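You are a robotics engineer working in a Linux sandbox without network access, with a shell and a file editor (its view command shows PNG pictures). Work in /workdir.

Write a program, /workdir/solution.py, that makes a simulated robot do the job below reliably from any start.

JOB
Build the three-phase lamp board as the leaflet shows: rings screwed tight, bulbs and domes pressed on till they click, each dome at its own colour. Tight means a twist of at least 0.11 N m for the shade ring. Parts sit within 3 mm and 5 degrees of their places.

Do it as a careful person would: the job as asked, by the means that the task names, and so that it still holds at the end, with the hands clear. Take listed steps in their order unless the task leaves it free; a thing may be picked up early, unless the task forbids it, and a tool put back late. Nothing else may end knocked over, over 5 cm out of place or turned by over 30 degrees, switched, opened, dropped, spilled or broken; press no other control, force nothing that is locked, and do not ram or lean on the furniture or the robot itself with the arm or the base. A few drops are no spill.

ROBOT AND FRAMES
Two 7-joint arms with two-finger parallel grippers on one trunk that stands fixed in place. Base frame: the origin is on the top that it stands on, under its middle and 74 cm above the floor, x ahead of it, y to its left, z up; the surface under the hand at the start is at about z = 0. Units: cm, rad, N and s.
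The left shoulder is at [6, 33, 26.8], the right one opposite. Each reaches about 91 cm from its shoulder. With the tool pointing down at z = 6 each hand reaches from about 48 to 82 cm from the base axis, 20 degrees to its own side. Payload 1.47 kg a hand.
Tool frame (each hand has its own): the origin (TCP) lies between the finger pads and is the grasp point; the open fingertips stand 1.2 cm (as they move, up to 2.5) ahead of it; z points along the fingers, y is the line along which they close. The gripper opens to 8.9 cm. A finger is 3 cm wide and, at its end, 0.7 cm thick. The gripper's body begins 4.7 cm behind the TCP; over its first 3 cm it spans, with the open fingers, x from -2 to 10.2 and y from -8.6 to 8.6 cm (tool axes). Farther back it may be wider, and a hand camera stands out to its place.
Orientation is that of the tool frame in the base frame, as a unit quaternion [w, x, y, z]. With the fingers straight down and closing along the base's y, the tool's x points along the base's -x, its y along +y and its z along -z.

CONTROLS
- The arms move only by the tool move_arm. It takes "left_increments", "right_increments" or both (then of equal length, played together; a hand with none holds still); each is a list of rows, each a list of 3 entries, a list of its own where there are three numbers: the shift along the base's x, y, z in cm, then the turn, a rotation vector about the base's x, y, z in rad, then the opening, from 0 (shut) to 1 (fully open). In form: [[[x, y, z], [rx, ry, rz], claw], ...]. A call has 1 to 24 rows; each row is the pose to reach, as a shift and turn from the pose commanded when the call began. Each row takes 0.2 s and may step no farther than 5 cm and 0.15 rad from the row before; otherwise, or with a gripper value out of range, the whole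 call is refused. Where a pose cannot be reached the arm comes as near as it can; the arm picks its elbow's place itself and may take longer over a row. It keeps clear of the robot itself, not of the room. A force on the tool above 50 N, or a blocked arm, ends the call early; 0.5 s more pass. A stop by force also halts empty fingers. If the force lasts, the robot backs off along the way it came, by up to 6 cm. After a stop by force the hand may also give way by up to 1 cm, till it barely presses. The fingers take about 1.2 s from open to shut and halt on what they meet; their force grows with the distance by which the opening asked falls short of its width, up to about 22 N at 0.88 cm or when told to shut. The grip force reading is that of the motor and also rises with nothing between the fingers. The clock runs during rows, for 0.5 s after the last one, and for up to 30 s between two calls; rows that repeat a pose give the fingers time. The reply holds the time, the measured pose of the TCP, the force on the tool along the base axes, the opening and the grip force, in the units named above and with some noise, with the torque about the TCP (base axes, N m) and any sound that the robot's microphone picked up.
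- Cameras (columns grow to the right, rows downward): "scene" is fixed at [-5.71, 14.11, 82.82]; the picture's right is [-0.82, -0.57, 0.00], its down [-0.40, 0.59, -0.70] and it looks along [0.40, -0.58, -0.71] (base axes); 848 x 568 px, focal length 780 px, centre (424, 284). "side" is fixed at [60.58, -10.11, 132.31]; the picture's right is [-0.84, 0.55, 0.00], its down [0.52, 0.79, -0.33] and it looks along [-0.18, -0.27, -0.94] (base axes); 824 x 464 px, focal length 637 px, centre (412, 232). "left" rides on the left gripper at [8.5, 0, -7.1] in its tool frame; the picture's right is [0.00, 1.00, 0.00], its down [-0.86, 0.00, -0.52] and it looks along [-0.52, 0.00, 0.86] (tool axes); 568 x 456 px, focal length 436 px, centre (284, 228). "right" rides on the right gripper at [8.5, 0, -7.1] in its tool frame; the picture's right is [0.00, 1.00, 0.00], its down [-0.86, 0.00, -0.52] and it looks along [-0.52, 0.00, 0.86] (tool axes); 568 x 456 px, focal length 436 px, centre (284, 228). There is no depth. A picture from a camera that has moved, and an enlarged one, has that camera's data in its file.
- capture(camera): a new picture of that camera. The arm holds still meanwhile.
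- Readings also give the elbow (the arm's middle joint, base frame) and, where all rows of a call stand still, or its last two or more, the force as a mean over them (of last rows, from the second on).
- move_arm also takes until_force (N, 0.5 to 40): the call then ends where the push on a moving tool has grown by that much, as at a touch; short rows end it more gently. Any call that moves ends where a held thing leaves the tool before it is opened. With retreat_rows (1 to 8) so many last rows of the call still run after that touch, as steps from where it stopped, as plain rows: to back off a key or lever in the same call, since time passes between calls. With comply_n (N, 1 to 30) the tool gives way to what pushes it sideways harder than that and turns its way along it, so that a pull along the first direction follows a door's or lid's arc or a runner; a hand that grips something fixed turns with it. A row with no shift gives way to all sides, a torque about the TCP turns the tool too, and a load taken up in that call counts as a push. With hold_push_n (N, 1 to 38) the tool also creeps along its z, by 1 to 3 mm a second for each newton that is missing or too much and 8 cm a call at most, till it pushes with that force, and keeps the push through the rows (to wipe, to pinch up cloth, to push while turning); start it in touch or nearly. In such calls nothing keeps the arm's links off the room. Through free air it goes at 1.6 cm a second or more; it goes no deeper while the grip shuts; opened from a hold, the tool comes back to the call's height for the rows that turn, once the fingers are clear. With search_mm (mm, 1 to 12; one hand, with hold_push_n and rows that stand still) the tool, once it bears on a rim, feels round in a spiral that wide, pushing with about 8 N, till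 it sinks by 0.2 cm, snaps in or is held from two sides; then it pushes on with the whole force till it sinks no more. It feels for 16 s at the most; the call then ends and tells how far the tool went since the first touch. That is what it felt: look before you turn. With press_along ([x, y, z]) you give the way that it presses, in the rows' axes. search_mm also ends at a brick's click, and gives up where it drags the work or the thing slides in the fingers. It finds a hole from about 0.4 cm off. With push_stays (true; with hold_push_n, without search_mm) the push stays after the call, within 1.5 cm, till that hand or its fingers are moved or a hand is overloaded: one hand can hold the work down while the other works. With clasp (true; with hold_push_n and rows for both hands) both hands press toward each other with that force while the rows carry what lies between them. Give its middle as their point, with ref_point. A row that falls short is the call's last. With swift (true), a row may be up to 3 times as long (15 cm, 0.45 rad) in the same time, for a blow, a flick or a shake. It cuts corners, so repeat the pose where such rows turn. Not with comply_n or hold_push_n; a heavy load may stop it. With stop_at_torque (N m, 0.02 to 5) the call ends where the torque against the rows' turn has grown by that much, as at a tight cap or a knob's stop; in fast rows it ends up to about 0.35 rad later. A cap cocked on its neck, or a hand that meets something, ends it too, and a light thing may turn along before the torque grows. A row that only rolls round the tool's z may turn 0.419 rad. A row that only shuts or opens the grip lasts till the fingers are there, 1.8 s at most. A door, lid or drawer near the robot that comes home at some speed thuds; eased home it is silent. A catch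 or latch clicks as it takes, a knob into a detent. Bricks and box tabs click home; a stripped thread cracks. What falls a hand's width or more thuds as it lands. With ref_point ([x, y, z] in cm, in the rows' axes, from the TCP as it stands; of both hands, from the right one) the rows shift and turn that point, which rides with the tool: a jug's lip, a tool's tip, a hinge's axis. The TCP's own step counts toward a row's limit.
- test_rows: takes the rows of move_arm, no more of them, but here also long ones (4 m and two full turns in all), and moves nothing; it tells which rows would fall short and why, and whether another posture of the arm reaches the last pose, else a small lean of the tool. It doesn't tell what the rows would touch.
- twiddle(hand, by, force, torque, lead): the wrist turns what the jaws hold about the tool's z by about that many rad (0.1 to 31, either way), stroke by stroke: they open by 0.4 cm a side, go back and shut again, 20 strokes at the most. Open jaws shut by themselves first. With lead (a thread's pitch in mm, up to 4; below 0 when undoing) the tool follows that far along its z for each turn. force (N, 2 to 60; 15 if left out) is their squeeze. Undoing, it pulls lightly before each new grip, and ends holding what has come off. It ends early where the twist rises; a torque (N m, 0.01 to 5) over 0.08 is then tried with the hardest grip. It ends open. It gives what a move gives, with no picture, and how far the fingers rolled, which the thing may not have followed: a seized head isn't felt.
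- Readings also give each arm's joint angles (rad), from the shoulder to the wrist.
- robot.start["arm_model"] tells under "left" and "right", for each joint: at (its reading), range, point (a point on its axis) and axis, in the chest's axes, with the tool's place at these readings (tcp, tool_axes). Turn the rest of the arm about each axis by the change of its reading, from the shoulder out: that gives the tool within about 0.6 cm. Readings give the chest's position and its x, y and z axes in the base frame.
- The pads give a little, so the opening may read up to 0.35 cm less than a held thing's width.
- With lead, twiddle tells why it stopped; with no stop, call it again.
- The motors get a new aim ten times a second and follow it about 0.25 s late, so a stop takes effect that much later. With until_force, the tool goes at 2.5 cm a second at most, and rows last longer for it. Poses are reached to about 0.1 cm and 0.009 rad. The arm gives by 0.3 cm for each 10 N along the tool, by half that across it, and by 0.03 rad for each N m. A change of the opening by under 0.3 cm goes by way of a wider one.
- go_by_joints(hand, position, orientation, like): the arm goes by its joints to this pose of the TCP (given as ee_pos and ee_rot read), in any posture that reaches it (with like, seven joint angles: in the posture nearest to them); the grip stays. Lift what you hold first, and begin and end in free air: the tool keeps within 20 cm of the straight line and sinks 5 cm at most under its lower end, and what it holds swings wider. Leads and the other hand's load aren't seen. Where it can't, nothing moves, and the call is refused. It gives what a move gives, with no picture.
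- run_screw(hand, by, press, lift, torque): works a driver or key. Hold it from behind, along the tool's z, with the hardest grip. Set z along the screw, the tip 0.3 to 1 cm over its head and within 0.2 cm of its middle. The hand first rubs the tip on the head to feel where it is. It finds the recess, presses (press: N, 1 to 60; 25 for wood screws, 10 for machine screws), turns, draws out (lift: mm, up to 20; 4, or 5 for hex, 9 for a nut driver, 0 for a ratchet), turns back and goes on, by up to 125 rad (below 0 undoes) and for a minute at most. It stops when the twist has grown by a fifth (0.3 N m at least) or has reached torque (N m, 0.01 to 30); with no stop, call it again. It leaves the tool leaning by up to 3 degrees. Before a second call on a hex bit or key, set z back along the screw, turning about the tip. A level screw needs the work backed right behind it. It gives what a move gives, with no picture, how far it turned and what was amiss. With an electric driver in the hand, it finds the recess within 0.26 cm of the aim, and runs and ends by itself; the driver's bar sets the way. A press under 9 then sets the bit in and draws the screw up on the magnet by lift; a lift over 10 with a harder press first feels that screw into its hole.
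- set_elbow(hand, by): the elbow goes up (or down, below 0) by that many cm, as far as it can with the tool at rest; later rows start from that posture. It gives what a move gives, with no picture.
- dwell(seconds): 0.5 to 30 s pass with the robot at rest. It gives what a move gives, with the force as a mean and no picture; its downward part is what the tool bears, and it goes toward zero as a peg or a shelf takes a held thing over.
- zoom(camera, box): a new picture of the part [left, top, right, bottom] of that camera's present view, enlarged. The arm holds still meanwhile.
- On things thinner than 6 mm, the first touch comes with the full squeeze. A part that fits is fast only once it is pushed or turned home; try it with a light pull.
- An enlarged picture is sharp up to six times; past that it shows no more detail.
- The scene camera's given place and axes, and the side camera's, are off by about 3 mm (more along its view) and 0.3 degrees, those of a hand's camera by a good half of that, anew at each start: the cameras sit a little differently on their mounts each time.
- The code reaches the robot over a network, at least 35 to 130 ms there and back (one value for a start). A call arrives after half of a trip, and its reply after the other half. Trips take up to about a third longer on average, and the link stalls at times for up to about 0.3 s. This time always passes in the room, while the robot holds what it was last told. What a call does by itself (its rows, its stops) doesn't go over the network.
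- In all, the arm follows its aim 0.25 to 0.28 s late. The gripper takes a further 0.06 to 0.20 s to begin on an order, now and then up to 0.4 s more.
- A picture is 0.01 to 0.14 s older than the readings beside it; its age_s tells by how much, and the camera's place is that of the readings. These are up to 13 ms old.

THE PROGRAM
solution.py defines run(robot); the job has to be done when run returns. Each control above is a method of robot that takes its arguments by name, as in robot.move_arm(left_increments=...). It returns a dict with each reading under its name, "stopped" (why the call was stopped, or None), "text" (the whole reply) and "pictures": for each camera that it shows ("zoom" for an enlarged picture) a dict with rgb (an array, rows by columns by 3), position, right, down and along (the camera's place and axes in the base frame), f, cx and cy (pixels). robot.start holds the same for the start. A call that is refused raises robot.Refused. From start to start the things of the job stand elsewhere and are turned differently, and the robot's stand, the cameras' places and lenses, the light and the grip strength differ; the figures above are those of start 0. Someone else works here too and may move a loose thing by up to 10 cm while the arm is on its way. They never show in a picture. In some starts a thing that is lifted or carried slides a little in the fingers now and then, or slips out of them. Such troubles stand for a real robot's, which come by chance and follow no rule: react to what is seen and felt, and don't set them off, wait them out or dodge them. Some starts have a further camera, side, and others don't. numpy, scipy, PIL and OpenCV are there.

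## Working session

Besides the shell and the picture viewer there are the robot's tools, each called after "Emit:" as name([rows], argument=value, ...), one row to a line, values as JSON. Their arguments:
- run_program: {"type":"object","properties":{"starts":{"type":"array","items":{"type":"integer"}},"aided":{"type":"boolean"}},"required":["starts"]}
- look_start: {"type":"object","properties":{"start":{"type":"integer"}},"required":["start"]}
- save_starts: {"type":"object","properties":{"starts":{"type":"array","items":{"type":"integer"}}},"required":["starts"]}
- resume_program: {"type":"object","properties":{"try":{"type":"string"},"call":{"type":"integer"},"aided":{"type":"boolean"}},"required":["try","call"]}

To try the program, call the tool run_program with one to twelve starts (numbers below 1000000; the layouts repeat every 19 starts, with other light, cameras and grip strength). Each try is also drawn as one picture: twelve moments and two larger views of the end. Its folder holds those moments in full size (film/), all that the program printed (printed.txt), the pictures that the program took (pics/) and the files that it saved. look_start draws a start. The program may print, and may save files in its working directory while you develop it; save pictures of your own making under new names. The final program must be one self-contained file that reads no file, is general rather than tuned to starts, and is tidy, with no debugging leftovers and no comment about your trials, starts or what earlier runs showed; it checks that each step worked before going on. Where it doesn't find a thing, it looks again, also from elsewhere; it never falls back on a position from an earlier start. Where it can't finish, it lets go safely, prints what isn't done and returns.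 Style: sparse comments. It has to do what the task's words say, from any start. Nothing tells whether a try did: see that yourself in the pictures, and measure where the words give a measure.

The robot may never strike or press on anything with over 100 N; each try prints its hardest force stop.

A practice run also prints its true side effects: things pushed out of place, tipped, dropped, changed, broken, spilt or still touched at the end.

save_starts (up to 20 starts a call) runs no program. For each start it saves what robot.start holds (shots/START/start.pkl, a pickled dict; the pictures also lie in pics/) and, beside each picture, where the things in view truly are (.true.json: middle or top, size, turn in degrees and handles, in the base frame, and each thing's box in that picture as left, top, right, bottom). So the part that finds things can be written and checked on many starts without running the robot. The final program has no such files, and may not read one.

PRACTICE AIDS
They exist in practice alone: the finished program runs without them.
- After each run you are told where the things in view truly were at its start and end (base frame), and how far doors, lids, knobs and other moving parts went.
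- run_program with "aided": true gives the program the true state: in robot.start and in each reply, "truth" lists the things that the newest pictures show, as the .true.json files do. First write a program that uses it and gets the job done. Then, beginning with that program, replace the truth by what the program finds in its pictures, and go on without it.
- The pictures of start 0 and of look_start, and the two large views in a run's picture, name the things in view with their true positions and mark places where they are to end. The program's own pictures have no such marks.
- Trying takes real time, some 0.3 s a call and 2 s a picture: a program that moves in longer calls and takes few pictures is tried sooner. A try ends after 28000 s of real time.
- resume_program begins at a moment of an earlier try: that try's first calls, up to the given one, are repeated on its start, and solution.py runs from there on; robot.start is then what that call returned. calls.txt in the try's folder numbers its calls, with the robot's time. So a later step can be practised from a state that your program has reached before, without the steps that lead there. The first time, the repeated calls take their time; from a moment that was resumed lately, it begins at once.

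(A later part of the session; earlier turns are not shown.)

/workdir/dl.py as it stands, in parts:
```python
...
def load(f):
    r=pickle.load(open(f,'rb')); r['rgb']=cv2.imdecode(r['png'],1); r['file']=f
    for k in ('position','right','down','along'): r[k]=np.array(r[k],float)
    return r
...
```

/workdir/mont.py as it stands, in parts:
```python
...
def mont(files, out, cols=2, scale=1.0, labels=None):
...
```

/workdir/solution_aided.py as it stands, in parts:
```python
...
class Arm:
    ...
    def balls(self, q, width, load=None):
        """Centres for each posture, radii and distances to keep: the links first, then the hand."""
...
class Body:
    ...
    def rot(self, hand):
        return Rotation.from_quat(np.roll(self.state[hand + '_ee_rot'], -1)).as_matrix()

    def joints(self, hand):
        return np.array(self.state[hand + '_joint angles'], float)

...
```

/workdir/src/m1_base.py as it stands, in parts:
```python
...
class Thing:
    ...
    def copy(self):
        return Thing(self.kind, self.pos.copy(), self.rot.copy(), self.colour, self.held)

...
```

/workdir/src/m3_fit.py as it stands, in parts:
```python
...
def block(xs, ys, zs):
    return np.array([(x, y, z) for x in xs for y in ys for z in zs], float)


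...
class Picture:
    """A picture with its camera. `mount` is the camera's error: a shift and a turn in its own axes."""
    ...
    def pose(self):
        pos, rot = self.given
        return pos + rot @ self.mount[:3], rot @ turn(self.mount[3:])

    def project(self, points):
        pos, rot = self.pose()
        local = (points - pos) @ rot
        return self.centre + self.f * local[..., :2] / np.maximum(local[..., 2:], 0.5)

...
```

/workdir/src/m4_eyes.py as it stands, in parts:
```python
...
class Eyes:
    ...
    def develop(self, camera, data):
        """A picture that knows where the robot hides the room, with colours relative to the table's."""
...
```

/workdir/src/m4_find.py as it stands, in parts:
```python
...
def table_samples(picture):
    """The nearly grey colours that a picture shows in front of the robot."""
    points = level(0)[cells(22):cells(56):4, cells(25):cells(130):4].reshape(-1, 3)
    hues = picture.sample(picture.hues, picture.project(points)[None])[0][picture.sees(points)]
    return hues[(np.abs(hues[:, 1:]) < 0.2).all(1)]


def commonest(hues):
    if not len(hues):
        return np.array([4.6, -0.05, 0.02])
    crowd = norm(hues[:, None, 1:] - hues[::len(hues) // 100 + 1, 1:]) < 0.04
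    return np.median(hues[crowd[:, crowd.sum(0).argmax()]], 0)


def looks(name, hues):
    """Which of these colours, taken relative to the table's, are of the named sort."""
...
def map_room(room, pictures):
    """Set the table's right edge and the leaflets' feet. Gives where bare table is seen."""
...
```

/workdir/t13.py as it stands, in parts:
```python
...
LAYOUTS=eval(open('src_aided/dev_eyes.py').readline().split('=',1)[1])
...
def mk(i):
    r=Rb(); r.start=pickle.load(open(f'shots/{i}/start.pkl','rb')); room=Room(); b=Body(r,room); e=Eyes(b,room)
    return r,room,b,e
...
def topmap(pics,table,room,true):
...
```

```bash
cd /workdir && cat > t20.py <<'EOF'
from t13 import *
cams=[a for a in sys.argv[1:] if a in('side',)]
bad=[];ims=[]
for i in range(99):
    r,room,b,e=mk(i); L=LAYOUTS[i%19]
    pics=[e.develop(c,d) for c,d in r.start['pictures'].items() if c not in cams]
    pics=[p for p in pics if len(table_samples(p))>60]
    tb=map_room(room,pics)
    lo,hi,f=L[2]
    cover=[l for l in room.leaflets if l[1]>lo+1 and l[0]<hi-1]
    ys=np.arange(lo+1,hi-1); foot=np.array([min([l[2] for l in room.leaflets if l[0]<=y<=l[1]],default=99) for y in ys])
    flag='EDGE' if room.right_edge<L[1]-1 else ''
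    flag+=' LEAF' if (foot>f+1.5).any() else ''
    flag+=' WALL' if room.far_wall>f+21.5 else ''
    if flag or room.right_edge>L[1]+3: print(i,L[1:],room.right_edge,room.far_wall,foot.min(),foot.max(),len(pics),flag, np.round(np.vstack([commonest(np.vstack(g)) for g in e.greys.values()])[:,1:].ravel(),2))
    if flag: ims.append(topmap(pics,tb,room,L))
if ims: mont(ims[:12],'v/a.png',3,0.8)
EOF
python3 t20.py; echo; cp v/a.png v/b.png; python3 t20.py side
```

```text
8 (-47, (-41.0, 2.0, 53.7)) -46.75 72.8 53.8 57.55 4  LEAF [-0.08  0.02  0.02 -0.01 -0.04  0.   -0.09  0.03]
9 (-52, (-46.0, -3.0, 53.7)) -51.5 72.8 53.8 57.05 4  LEAF [-0.02  0.01 -0.04  0.05 -0.08  0.03 -0.05  0.04]
12 (-47, (-41.0, 2.0, 53.7)) -47.75 71.8 52.8 99.0 4  LEAF [-0.02  0.   -0.03  0.   -0.02  0.   -0.06  0.02]
22 (-47, (-40.5, 1.5, 53.8)) -76.0 74 54.55 99.0 4 EDGE LEAF [-0.06  0.05  0.1  -0.16 -0.07  0.06 -0.07  0.04]
28 (-52, (-46.0, -3.0, 53.7)) -51.75 72.8 53.8 58.05 4  LEAF [-0.05  0.01 -0.07  0.04 -0.07  0.03 -0.06  0.02]
31 (-47, (-41.0, 2.0, 53.7)) -41.0 64 45 45 4  [-0.02  0.01  0.04 -0.02 -0.05  0.01 -0.05  0.01]
47 (-52, (-46.0, -3.0, 53.7)) -52.25 73.05 54.05 59.05 4  LEAF [-0.03  0.02 -0.06  0.02 -0.03 -0.   -0.04  0.01]
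50 (-47, (-41.0, 2.0, 53.7)) -46.5 72.05 53.05 99.0 4  LEAF [-0.05  0.03 -0.03  0.02 -0.05  0.02 -0.03  0.01]
55 (-47, (-39.5, 2.5, 53.9)) -90.5 71.55 53.55 53.55 3 EDGE [ 0.   -0.04  0.12 -0.2  -0.05  0.02 -0.04 -0.  ]
61 (-57, (-50.5, -8.5, 53.8)) -56.75 72.8 53.8 61.55 4  LEAF [-0.09  0.04 -0.05  0.01 -0.04  0.   -0.05  0.  ]
66 (-52, (-46.0, -3.0, 53.7)) -52.5 72.8 53.8 56.55 4  LEAF [-0.04  0.03 -0.03  0.01 -0.06  0.02 -0.02  0.04]
69 (-47, (-41.0, 2.0, 53.7)) -47.0 72.05 53.05 99.0 4  LEAF [-0.05  0.03 -0.06  0.06 -0.05 -0.01 -0.07  0.04]
78 (-47, (-40.5, 1.5, 53.8)) -77.0 74 53.55 99.0 4 EDGE LEAF [-0.06  0.03  0.1  -0.17 -0.   -0.03 -0.03 -0.01]
85 (-52, (-46.0, -3.0, 53.7)) -51.75 72.8 53.8 99.0 4  LEAF [-0.07  0.06 -0.03  0.02 -0.04  0.03 -0.07  0.07]
88 (-47, (-41.0, 2.0, 53.7)) -46.75 71.8 52.8 99.0 3  LEAF [-0.05  0.01 -0.04  0.03 -0.07  0.01 -0.05  0.03]

9 (-52, (-46.0, -3.0, 53.7)) -51.0 72.8 53.8 57.05 3  LEAF [-0.02  0.01 -0.04  0.05 -0.08  0.03]
12 (-47, (-41.0, 2.0, 53.7)) -46.75 71.8 52.8 99.0 3  LEAF [-0.02  0.   -0.03  0.   -0.02  0.  ]
22 (-47, (-40.5, 1.5, 53.8)) -76.0 74 54.55 99.0 3 EDGE LEAF [-0.06  0.05  0.1  -0.16 -0.07  0.06]
28 (-52, (-46.0, -3.0, 53.7)) -51.75 72.8 53.8 59.8 3  LEAF [-0.05  0.01 -0.07  0.04 -0.07  0.03]
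31 (-47, (-41.0, 2.0, 53.7)) -41.0 64 45 45 3  [-0.02  0.01  0.04 -0.02 -0.05  0.01]
47 (-52, (-46.0, -3.0, 53.7)) -52.0 73.05 54.05 59.05 3  LEAF [-0.03  0.02 -0.06  0.02 -0.03 -0.  ]
50 (-47, (-41.0, 2.0, 53.7)) -46.5 72.05 53.05 99.0 3  LEAF [-0.05  0.03 -0.03  0.02 -0.05  0.02]
55 (-47, (-39.5, 2.5, 53.9)) -90.5 71.55 53.3 53.3 2 EDGE [ 0.   -0.04  0.12 -0.2  -0.05  0.02]
66 (-52, (-46.0, -3.0, 53.7)) -52.5 72.8 53.8 57.3 3  LEAF [-0.04  0.03 -0.03  0.01 -0.06  0.02]
69 (-47, (-41.0, 2.0, 53.7)) -47.0 72.05 53.05 99.0 3  LEAF [-0.05  0.03 -0.06  0.06 -0.05 -0.01]
72 (-57, (-47.0, -5.0, 52.4)) -41.0 64 45 45 3  [-0.03  0.01 -0.03 -0.01 -0.03  0.02]
78 (-47, (-40.5, 1.5, 53.8)) -77.0 74 53.55 99.0 3 EDGE LEAF [-0.06  0.03  0.1  -0.17 -0.   -0.03]
85 (-52, (-46.0, -3.0, 53.7)) -51.75 72.8 53.8 60.3 3  LEAF [-0.07  0.06 -0.03  0.02 -0.04  0.03]
88 (-47, (-41.0, 2.0, 53.7)) -46.0 71.8 52.8 99.0 2  LEAF [-0.05  0.01 -0.04  0.03 -0.07  0.01]
95 (-77, (-71.0, -28.0, 53.7)) -47.0 74 70.05 99.0 3  LEAF [-0.03  0.02 -0.03  0.01 -0.02  0.  ]
```

```bash
cd /workdir && cat > t21.py <<'EOF'
from t13 import *
ims=[]
for i in map(int,sys.argv[1:]):
    r,room,b,e=mk(i)
    for c,d in r.start['pictures'].items():
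        p=e.develop(c,d); im=p.rgb[:,:,::-1].copy(); m=looks('table',p.hues); im[m]=im[m]*0.6+np.array([0,70,0]); im[p.blind[:im.shape[0],:im.shape[1]]>0]//=2
        im=cv2.resize(im,(450,330)); cv2.putText(im,f'{i} {c} {len(table_samples(p))}',(5,320),0,0.7,(0,255,255),2); ims.append(im)
mont(ims,'v/a.png',4)
EOF
python3 t21.py 22 55 31 12
```

```text
(no output)
```

View /workdir/v/a.png

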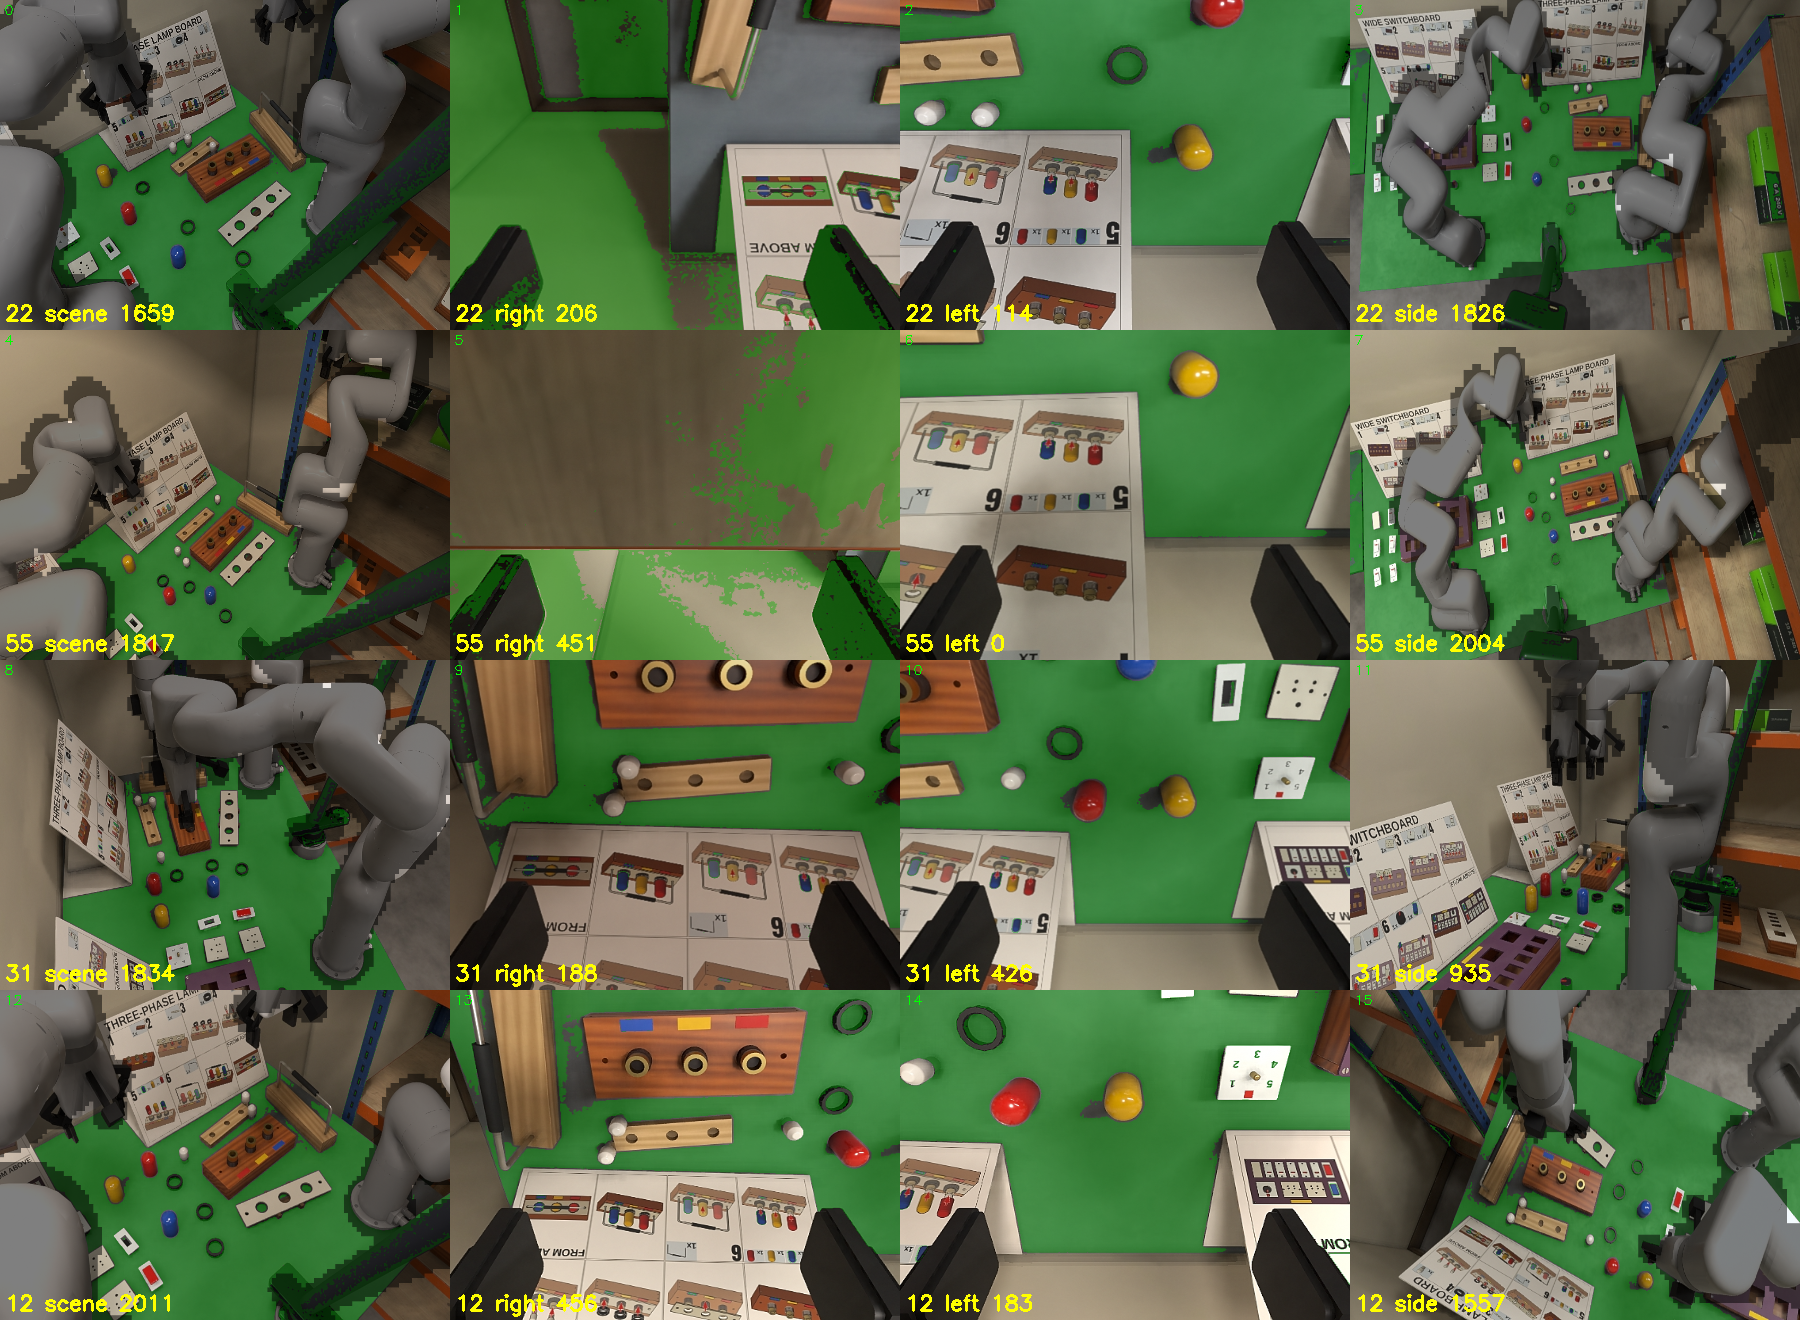

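View /workdir/v/b.png

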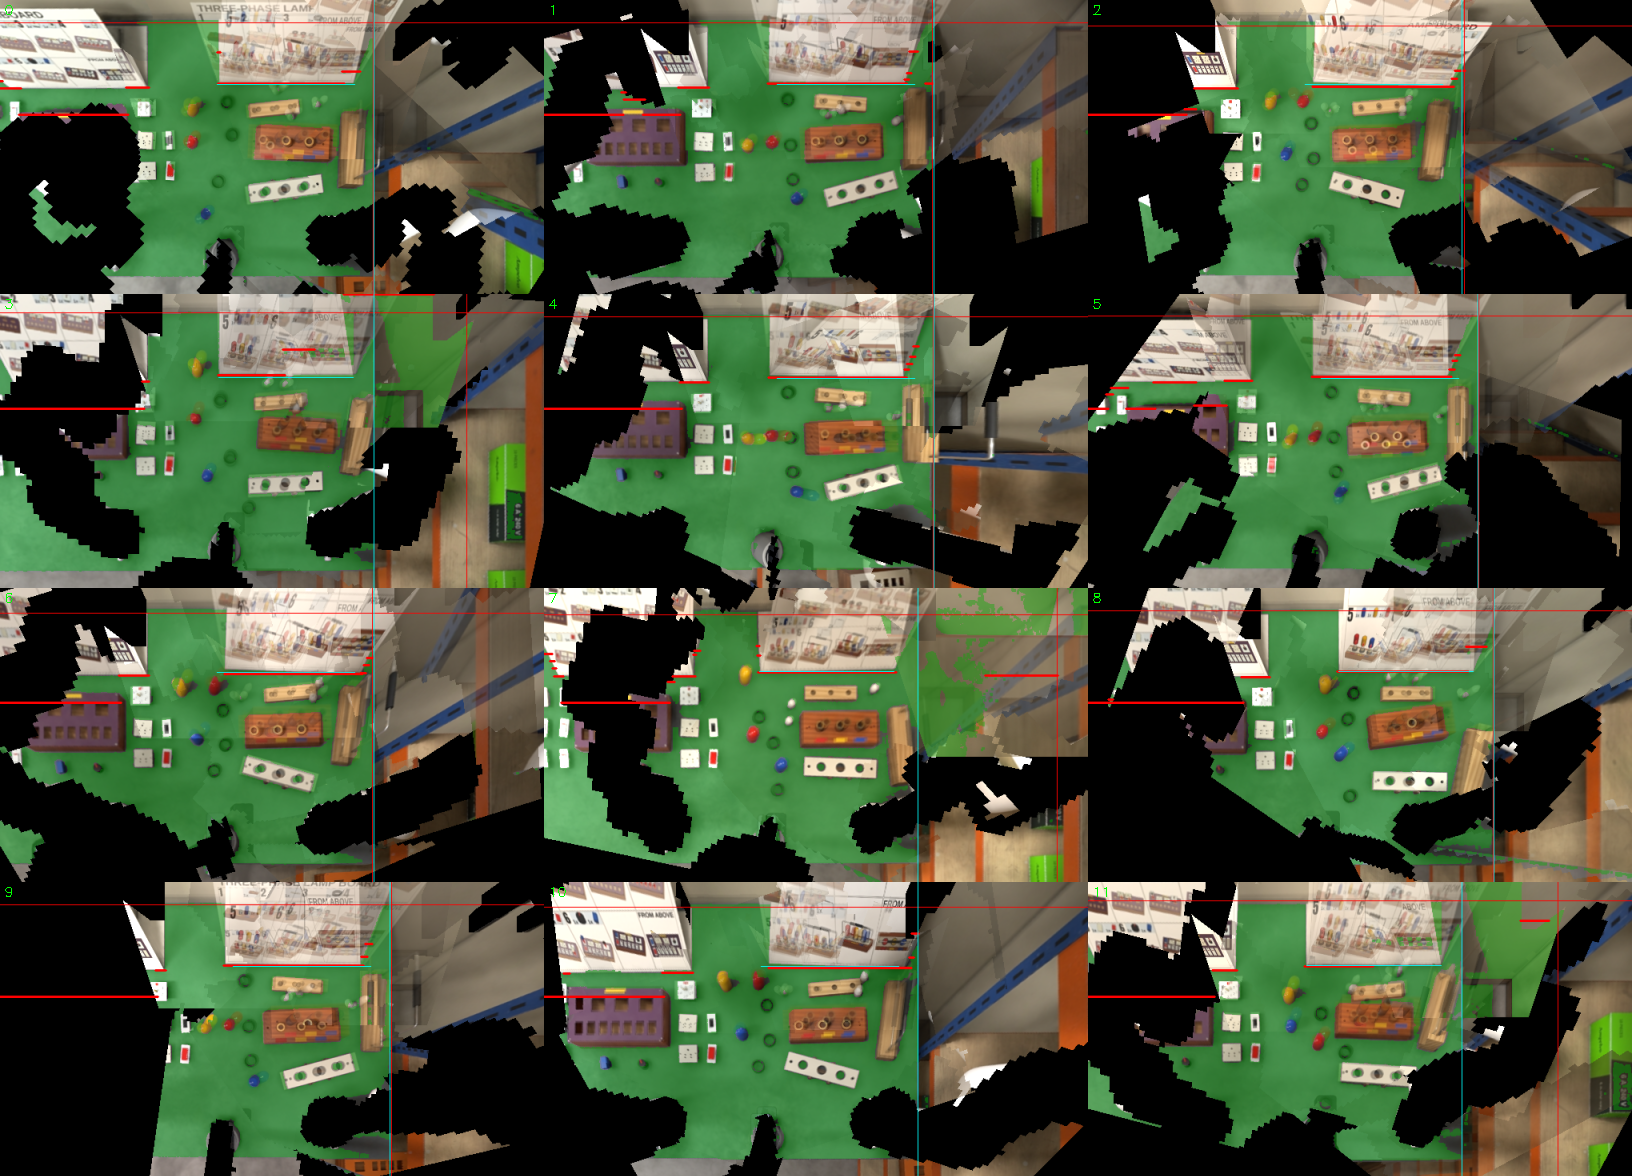

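```bash
cd /workdir && cat > t22.py <<'EOF'
from t13 import *
for l in range(19):
    out=[]
    for i in range(l,99,19):
        s=pickle.load(open(f'shots/{i}/start.pkl','rb'))
        out.append(f"{i}:R{np.round(s['right_ee_pos']).astype(int).tolist()}L{np.round(s['left_ee_pos']).astype(int).tolist()}".replace(' ',''))
    print(LAYOUTS[l][1],*out)
EOF
python3 t22.py; python3 - <<'EOF'
import cv2,numpy as np
a=[cv2.imread(f'/workdir/shots/55/pics/000_{c}.png') for c in ('scene','side')]
h=max(x.shape[0] for x in a); cv2.imwrite('/workdir/v/a.png',np.hstack([cv2.resize(x,(x.shape[1]*h//x.shape[0],h)) for x in a]))
EOF
```

```text
-77 0:R[35,-49,36]L[39,-4,28] 19:R[19,-71,36]L[46,-5,23] 38:R[37,-50,36]L[46,-1,30] 57:R[37,-53,36]L[46,-2,32] 76:R[38,-52,33]L[46,-3,33] 95:R[36,-53,34]L[46,0,28]
-42 1:R[38,-26,36]L[44,13,28] 20:R[39,-24,32]L[38,9,31] 39:R[42,-33,30]L[38,9,31] 58:R[40,-23,32]L[44,13,28] 77:R[39,-25,30]L[39,5,30] 96:R[36,-29,36]L[38,9,29]
-47 2:R[35,-31,35]L[46,-2,27] 21:R[35,-40,32]L[50,-1,25] 40:R[35,-30,36]L[51,-2,29] 59:R[39,-36,29]L[46,2,31] 78:R[44,-47,29]L[39,3,32] 97:R[43,-40,36]L[46,5,25]
-47 3:R[44,-36,28]L[53,9,36] 22:R[44,-47,29]L[46,1,28] 41:R[43,-32,29]L[49,3,32] 60:R[37,-28,32]L[50,2,30] 79:R[38,-36,30]L[39,6,34] 98:R[44,-46,30]L[55,8,28]
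-57 4:R[36,-52,36]L[52,-2,26] 23:R[38,-51,30]L[38,-7,34] 42:R[41,-47,29]L[39,-6,33] 61:R[41,-49,26]L[39,-5,33] 80:R[39,-51,35]L[46,-1,31]
-42 5:R[41,-21,29]L[46,8,26] 24:R[40,-22,28]L[37,13,35] 43:R[41,-22,27]L[37,12,36] 62:R[42,-20,28]L[38,10,34] 81:R[39,-24,30]L[38,8,30]
-42 6:R[39,-25,31]L[44,15,27] 25:R[42,-25,31]L[46,8,27] 44:R[39,-25,29]L[43,16,28] 63:R[38,-26,33]L[50,9,29] 82:R[40,-24,27]L[44,13,26]
-47 7:R[42,-41,34]L[39,3,33] 26:R[44,-32,26]L[45,9,28] 45:R[38,-36,30]L[39,4,33] 64:R[36,-29,33]L[46,6,23] 83:R[43,-32,29]L[38,8,30]
-47 8:R[36,-29,33]L[39,3,30] 27:R[36,-29,35]L[46,4,23] 46:R[39,-26,30]L[38,9,30] 65:R[48,-36,26]L[39,6,28] 84:R[50,-44,29]L[39,6,28]
-52 9:R[36,-29,33]L[39,5,32] 28:R[45,-46,26]L[46,5,23] 47:R[39,-44,36]L[46,3,34] 66:R[41,-43,28]L[46,-1,30] 85:R[37,-38,34]L[46,1,28]
-47 10:R[35,-31,34]L[39,5,31] 29:R[38,-26,33]L[39,6,33] 48:R[36,-29,35]L[39,4,31] 67:R[37,-27,30]L[46,4,23] 86:R[47,-35,28]L[45,9,27]
-47 11:R[37,-28,35]L[46,7,25] 30:R[36,-29,33]L[50,5,35] 49:R[53,-36,27]L[45,10,27] 68:R[40,-31,27]L[45,9,27] 87:R[34,-20,35]L[39,5,34]
-47 12:R[33,-21,35]L[44,13,26] 31:R[40,-23,29]L[39,7,31] 50:R[39,-25,28]L[39,4,31] 69:R[40,-24,30]L[39,6,28] 88:R[49,-41,32]L[38,11,31]
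-42 13:R[40,-24,31]L[45,12,26] 32:R[42,-20,30]L[38,8,33] 51:R[34,-19,36]L[44,15,29] 70:R[38,-26,35]L[37,12,30] 89:R[34,-19,36]L[50,9,28]
-42 14:R[40,-23,30]L[38,8,35] 33:R[34,-20,35]L[44,13,28] 52:R[41,-21,27]L[38,9,33] 71:R[33,-21,27]L[38,11,32] 90:R[40,-23,29]L[43,17,29]
-57 15:R[36,-51,33]L[38,-7,32] 34:R[22,-82,45]L[46,-1,34] 53:R[40,-52,35]L[46,-2,30] 72:R[41,-45,31]L[39,-5,32] 91:R[36,-40,32]L[46,-2,26]
-42 16:R[39,-25,29]L[45,12,26] 35:R[42,-33,27]L[46,6,23] 54:R[33,-21,36]L[38,10,32] 73:R[34,-20,36]L[38,7,33] 92:R[40,-32,28]L[52,7,27]
-47 17:R[44,-36,28]L[39,5,30] 36:R[47,-44,32]L[46,2,34] 55:R[32,-77,40]L[54,1,27] 74:R[39,-31,35]L[46,4,23] 93:R[38,-27,35]L[46,5,23]
-47 18:R[44,-33,26]L[45,9,28] 37:R[40,-35,26]L[38,10,29] 56:R[42,-37,32]L[39,6,30] 75:R[50,-34,26]L[38,8,33] 94:R[36,-29,36]L[38,9,30]
```

View /workdir/v/a.png

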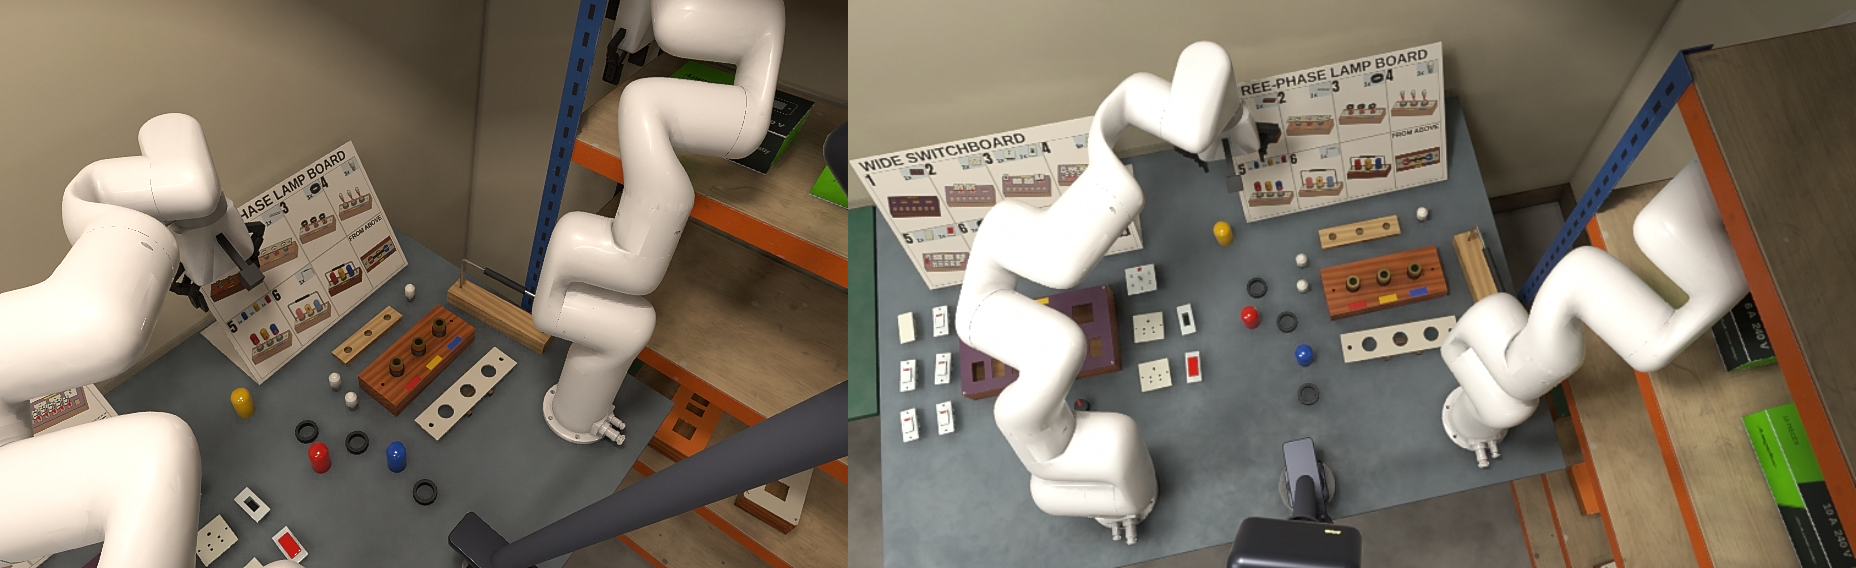

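```bash
cd /workdir && python3 - <<'EOF'
import cv2,numpy as np,pickle
rows=[]
for i in (19,34,55):
    s=pickle.load(open(f'shots/{i}/start.pkl','rb'))
    print(i,s['right_ee_pos'],s['right_ee_rot'],s['right_joint angles'],s['right_elbow'],s['right_wrist_force'])
    a=[cv2.imread(f'/workdir/shots/{i}/pics/000_{c}.png') for c in ('scene','side','right')]
    h=420; r=np.hstack([cv2.resize(x,(x.shape[1]*h//x.shape[0],h)) for x in a]); rows.append(r)
w=max(r.shape[1] for r in rows)
cv2.imwrite('v/a.png',np.vstack([np.pad(r,((0,0),(0,w-r.shape[1]),(0,0))) for r in rows]))
import json
for i in (34,55):
  for c in ('scene','side','right'):
    for t in json.load(open(f'shots/{i}/pics/000_{c}.true.json')) if True else []:
        if isinstance(t,dict) and t.get('centre') and t['centre'][1]<-50: print(i,c,t['name'],t['centre'],t['size'])
EOF
head -c 600 shots/55/pics/000_side.true.json
```

```text
19 [18.63, -71.02, 35.72] [0.0, 0.0, 1.0, 0.0] [-1.192, -0.26, -0.049, 1.941, -0.012, 1.461, 1.904] [4.54, -30.98, 56.5] [0.4, 0.1, -0.6]
34 [22.3, -81.97, 45.28] [0.0, 0.0, 1.0, -0.001] [-1.477, 0.281, 0.312, 1.038, -0.087, 1.833, 1.943] [8.67, -45.64, 53.5] [-0.7, -0.1, -0.2]
55 [32.39, -77.38, 40.5] [0.0, 0.0, 1.0, 0.0] [-1.215, 0.187, 0.215, 1.304, -0.04, 1.653, 2.135] [10.56, -42.69, 54.66] [-0.2, 0.3, 0.4]
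{"time_s": 0.0, "things": [{"name": "lamp board", "centre": [34.7, -21.6, 3.5], "size": [23.0, 9.6, 7.0], "yaw": -89.0, "tilt": 0, "foot_top_z": [0.0, 7.0], "box": [386, 200, 490, 262]}, {"name": "front plate", "centre": [23.2, -22.5, 1.4], "size": [22.4, 5.6, 0.4], "yaw": -92.0, "tilt": 0, "foot_top_z": [1.2, 1.6], "box": [402, 258, 497, 297]}, {"name": "guard bow", "centre": [29.7, -40.8, 6.6], "size": [20.2, 1.4, 12.3], "yaw": 5.0, "tilt": 0, "foot_top_z": [0.4, 12.7], "box": [507, 182, 538, 239]}, {"name": "shade ring", "centre": [16.6, -3.3, 0.6], "size": [4.0, 4.0, 1.2], "yaw": 106.0, "t
```

View /workdir/v/a.png

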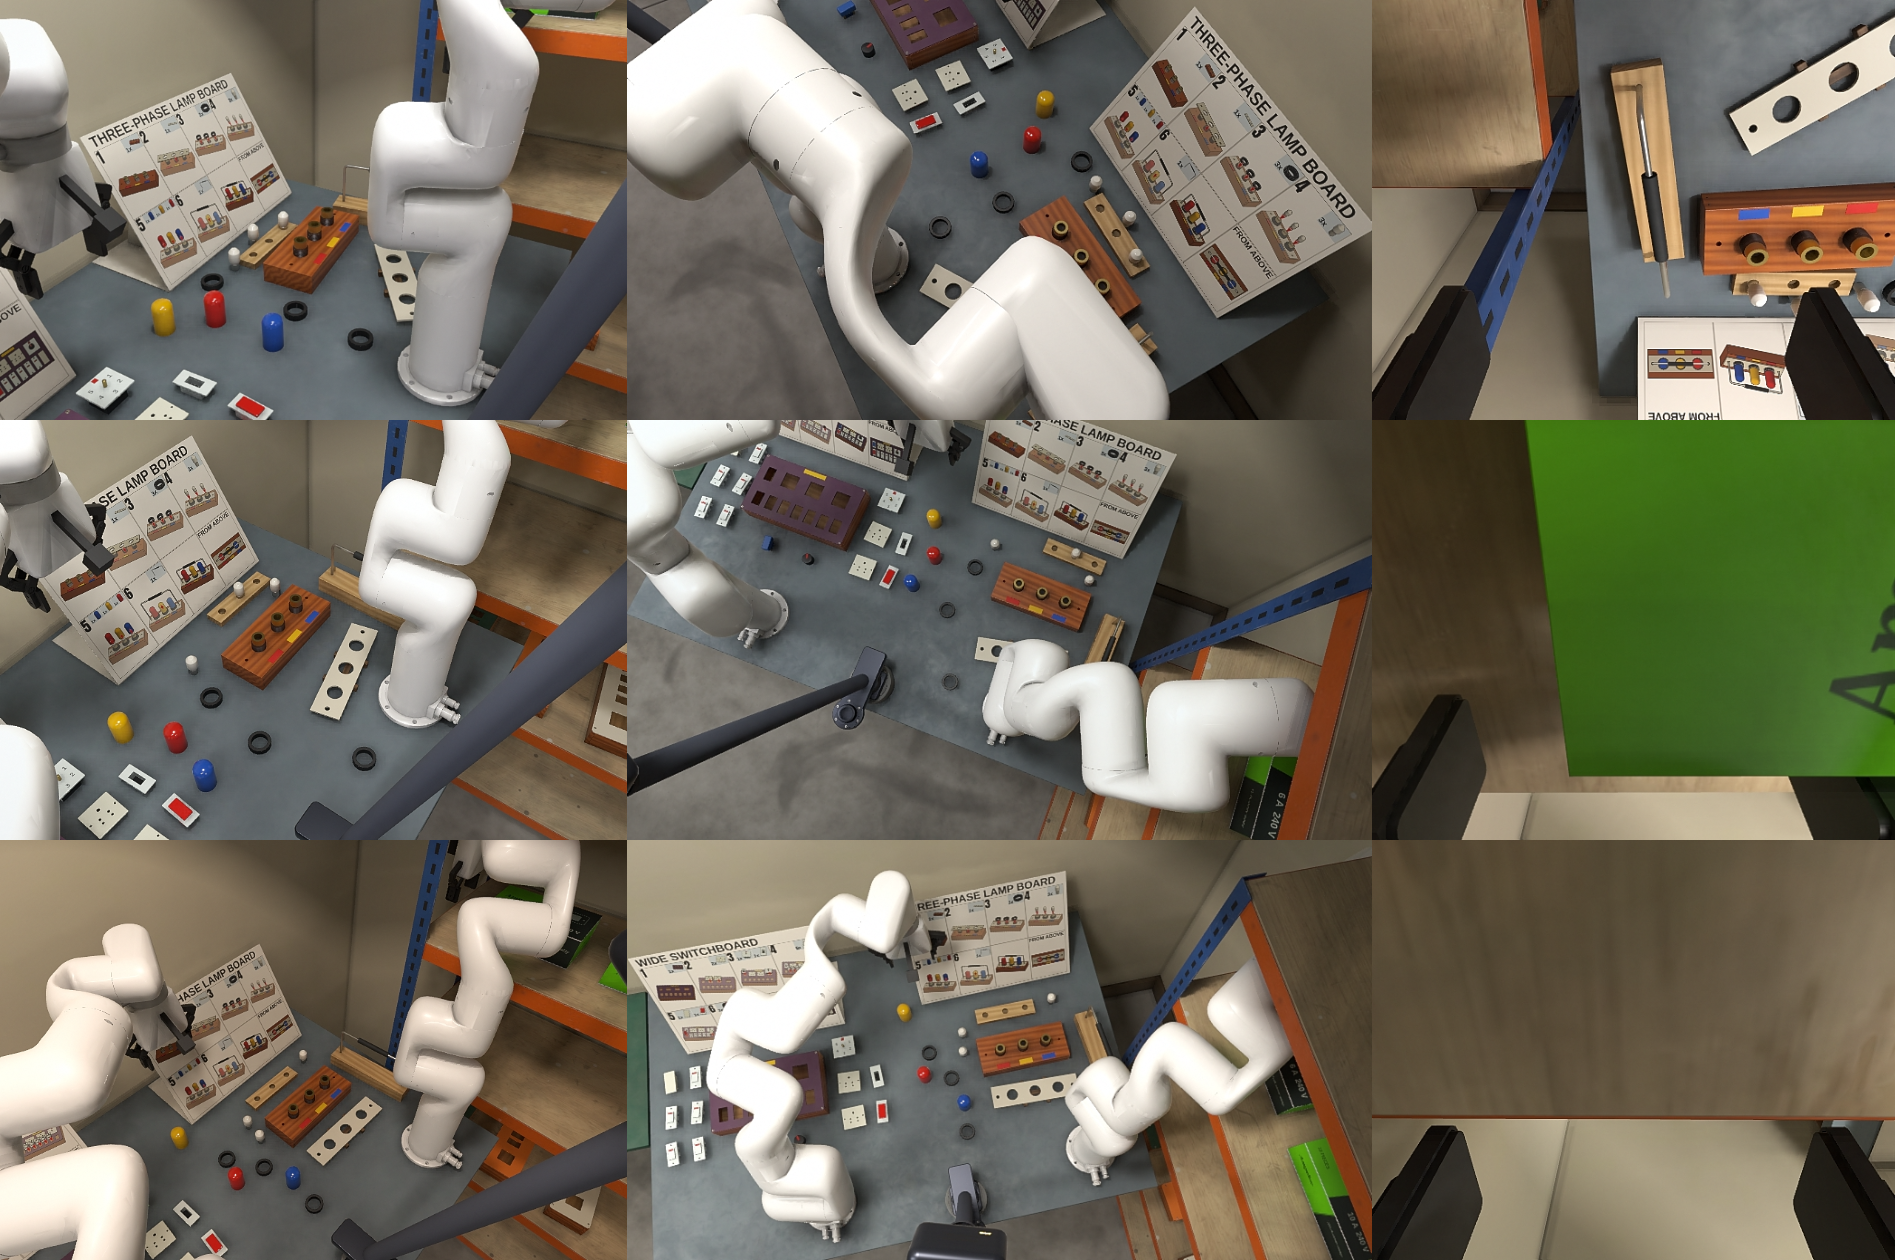

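```bash
cd /workdir && cat > t23.py <<'EOF'
from t13 import *
def box(im,p,xs,ys,zs,col):
    P=block(xs,ys,zs); uv=p.project(P); pos,rot=p.pose(); d=(P-pos)@rot[:,2]
    for a in range(8):
        for b in range(a):
            if bin(a^b).count('1')==1:
                pts=np.linspace(P[a],P[b],60); ok=(pts-pos)@rot[:,2]>3; q=p.project(pts[ok])
                if len(q)>1: cv2.polylines(im,[(q*16).astype(np.int32)],False,col,1,cv2.LINE_AA,4)
ims=[]
for i,cams in ((55,('scene','side','right')),(34,('scene','side','right')),(19,('right',)),(22,('side',)),(78,('side',))):
    r,room,b,e=mk(i); E=LAYOUTS[i%19][1]
    for c in cams:
        p=Picture(r.start['pictures'][c]); im=np.ascontiguousarray(p.rgb[:,:,::-1])
        exec(open('t23b.py').read())
        ims.append(cv2.resize(im,(640,int(640*im.shape[0]/im.shape[1]))))
mont(ims,'v/a.png',3)
EOF
cat > t23b.py <<'EOF'
for z in (0.8,40.8,80.8): box(im,p,(-50,30),(E-40,E-5),(z-5,z),(0,255,0))
box(im,p,(30,35),(E-9,E-5),(-70,85),(255,255,0))
box(im,p,(2,18),(E-26,E-14),(40.8,47.2),(255,0,255))
EOF
python3 t23.py; grep -h -o '"name": "[^"]*carton[^}]*}' shots/*/pics/*.true.json | cut -c1-120 | sort | uniq -c | sort -rn | head -8
```

```text
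      4 "name": "stock carton", "centre": [10.0, -97.0, 44.0], "size": [20.0, 12.5, 6.5], "yaw": -180.0, "tilt": 0, "foot_top_z"
      4 "name": "stock carton", "centre": [10.0, -77.0, 44.0], "size": [20.0, 12.5, 6.5], "yaw": -180.0, "tilt": 0, "foot_top_z"
      4 "name": "stock carton", "centre": [10.0, -67.0, 44.0], "size": [20.0, 12.5, 6.5], "yaw": -180.0, "tilt": 0, "foot_top_z"
      4 "name": "6 A stock carton lid", "centre": [10.0, -76.3, 47.2], "handles": [[10.0, -70.7, 47.3]], "moves": "turns", "axis
      4 "name": "6 A stock carton lid", "centre": [10.0, -66.3, 47.2], "handles": [[10.0, -60.7, 47.3]], "moves": "turns", "axis
```

View /workdir/v/a.png

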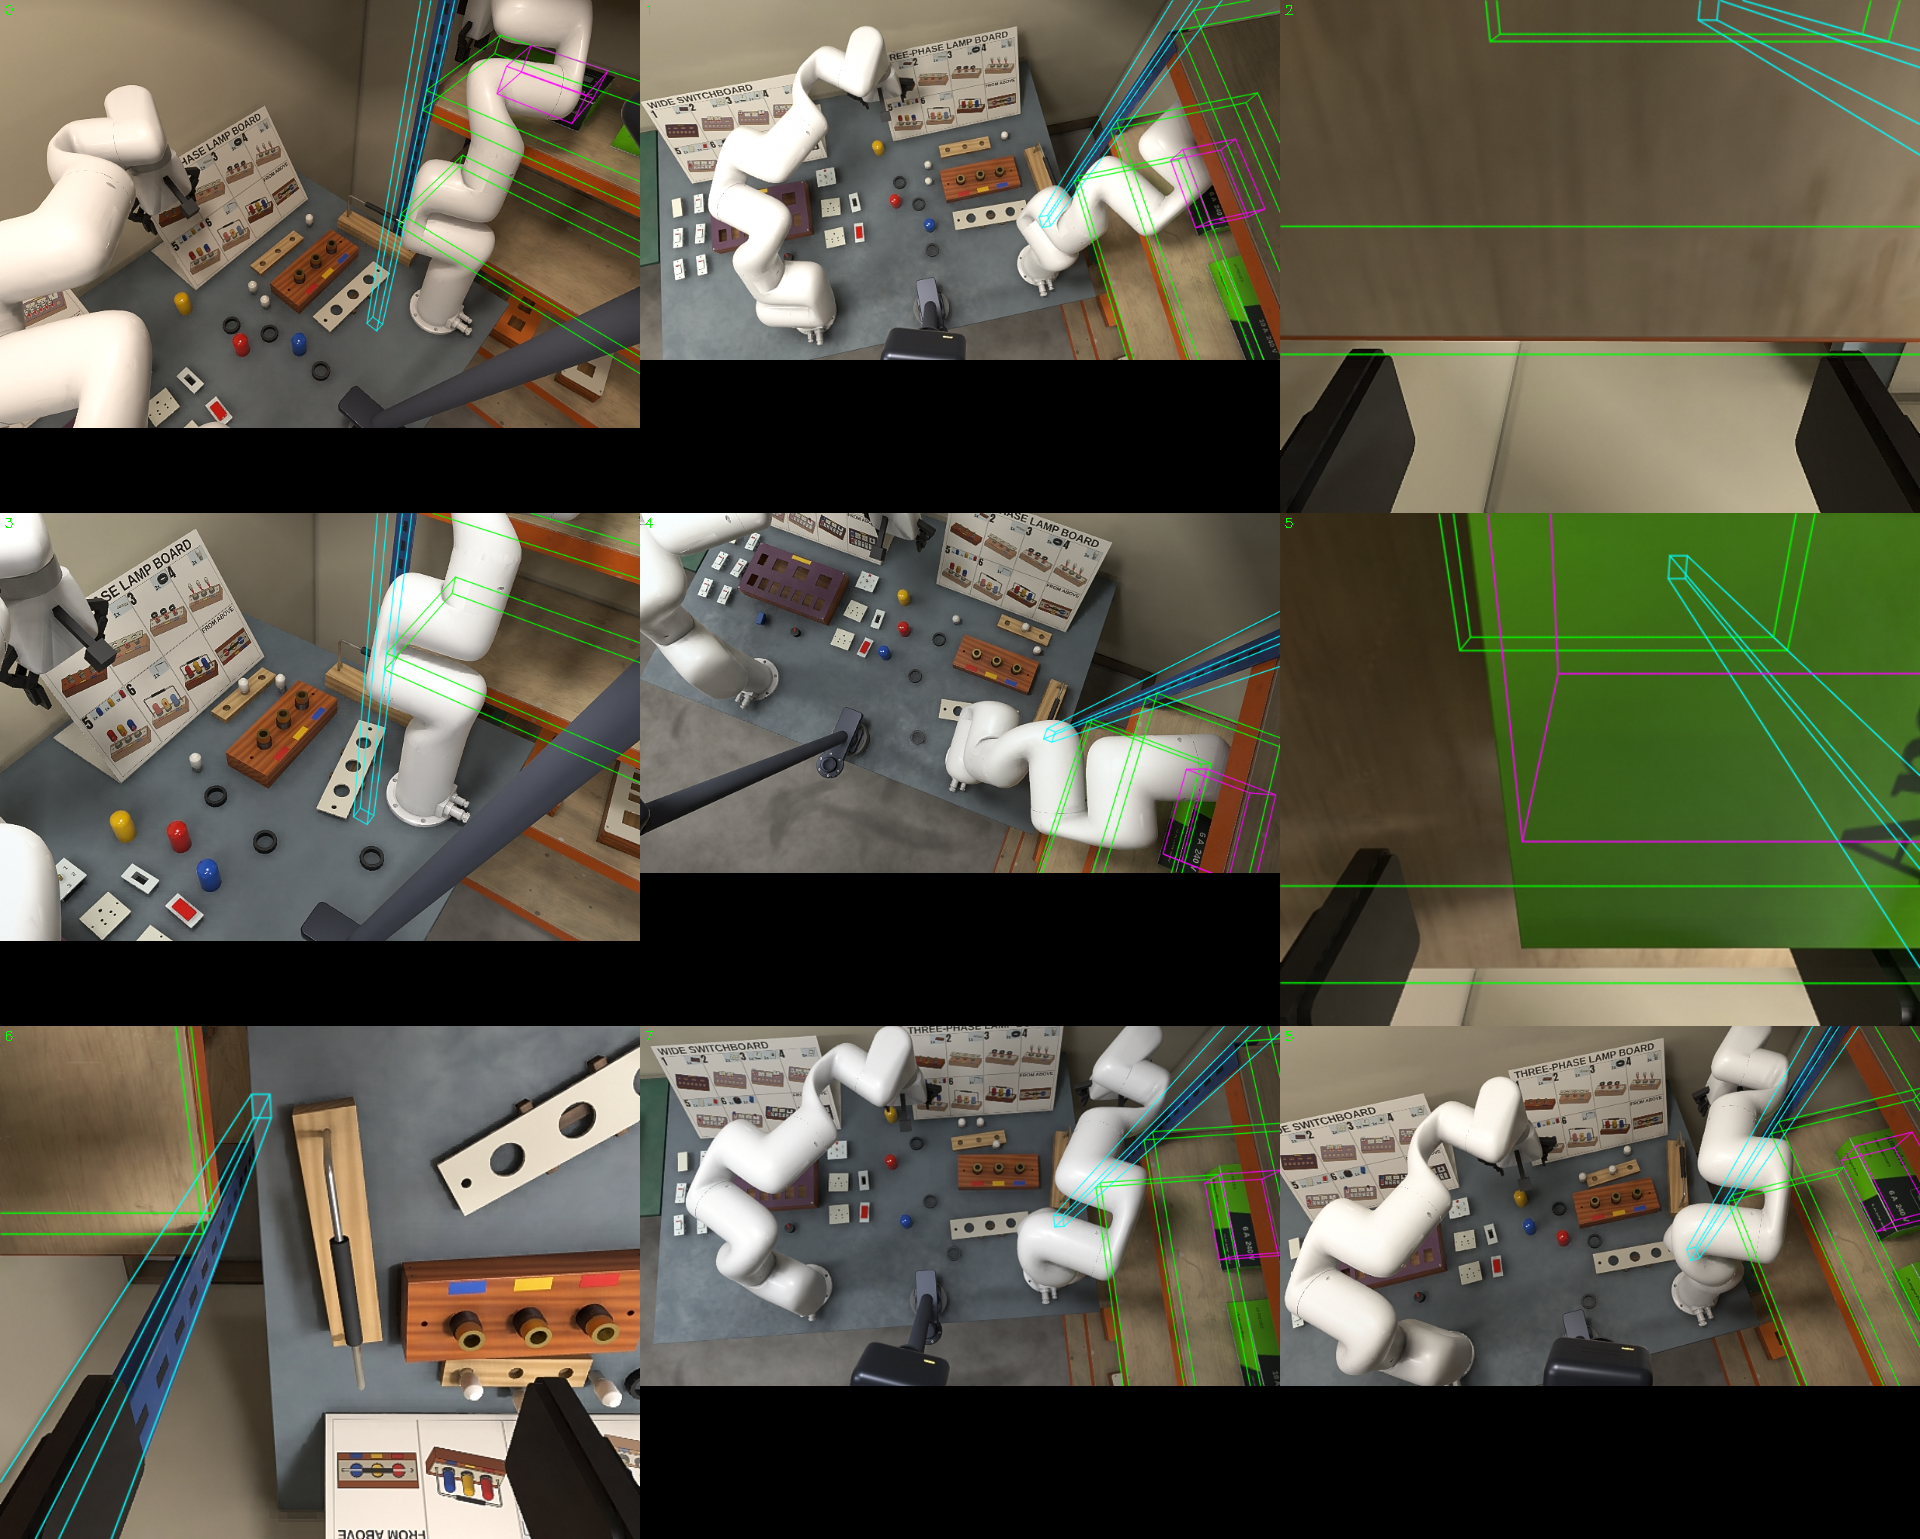

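```bash
cd /workdir && cat > t23b.py <<'EOF'
for z in (2.8,40.8,78.8): box(im,p,(-50,30),(E-45,E-5),(z-5,z),(0,255,0))
box(im,p,(26,30),(E-9,E-5),(-70,80),(255,255,0))
box(im,p,(0,20),(E-26.25,E-13.75),(40.8,47.2),(255,0,255))
EOF
sed -i 's/for i,cams in .*/for i,cams in ((55,("scene","side")),(34,("side",)),(19,("right",))):/; s/640/900/g; s/,3)$/,2)/' t23.py; python3 t23.py; cat >> t23c.py <<'EOF'
from t13 import *
for i in (34,55):
    r,room,b,e=mk(i); c,rad,keep,link=b.arms['right'].balls(b.joints('right')[None],8.89); c=c[0]
    for k in range(8): m=link==k; print(i,k,'x',(c[m,0]-rad[m]).min().round(1),(c[m,0]+rad[m]).max().round(1),'y',(c[m,1]-rad[m]).min().round(1),'top',(c[m,2]+rad[m]).max().round(1))
EOF
python3 t23c.py
```

```text
34 0 x -2.5 12.5 y -39.5 top 19.6
34 1 x -0.3 15.0 y -38.4 top 32.1
34 2 x 1.0 19.8 y -42.7 top 48.1
34 3 x 0.6 15.8 y -51.8 top 58.5
34 4 x -4.0 17.7 y -63.5 top 69.8
34 5 x 7.4 18.0 y -81.6 top 74.1
34 6 x 16.8 26.6 y -86.4 top 77.2
34 7 x 11.3 28.4 y -90.7 top 65.1
55 0 x -2.5 12.5 y -39.5 top 19.6
55 1 x -0.2 14.7 y -38.6 top 32.1
55 2 x 1.6 19.5 y -41.1 top 48.5
55 3 x 2.7 17.5 y -49.2 top 59.4
55 4 x -1.5 23.4 y -60.5 top 68.2
55 5 x 15.6 26.6 y -78.8 top 69.4
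55 6 x 25.5 36.8 y -81.7 top 72.5
55 7 x 21.4 38.5 y -86.1 top 60.4
```

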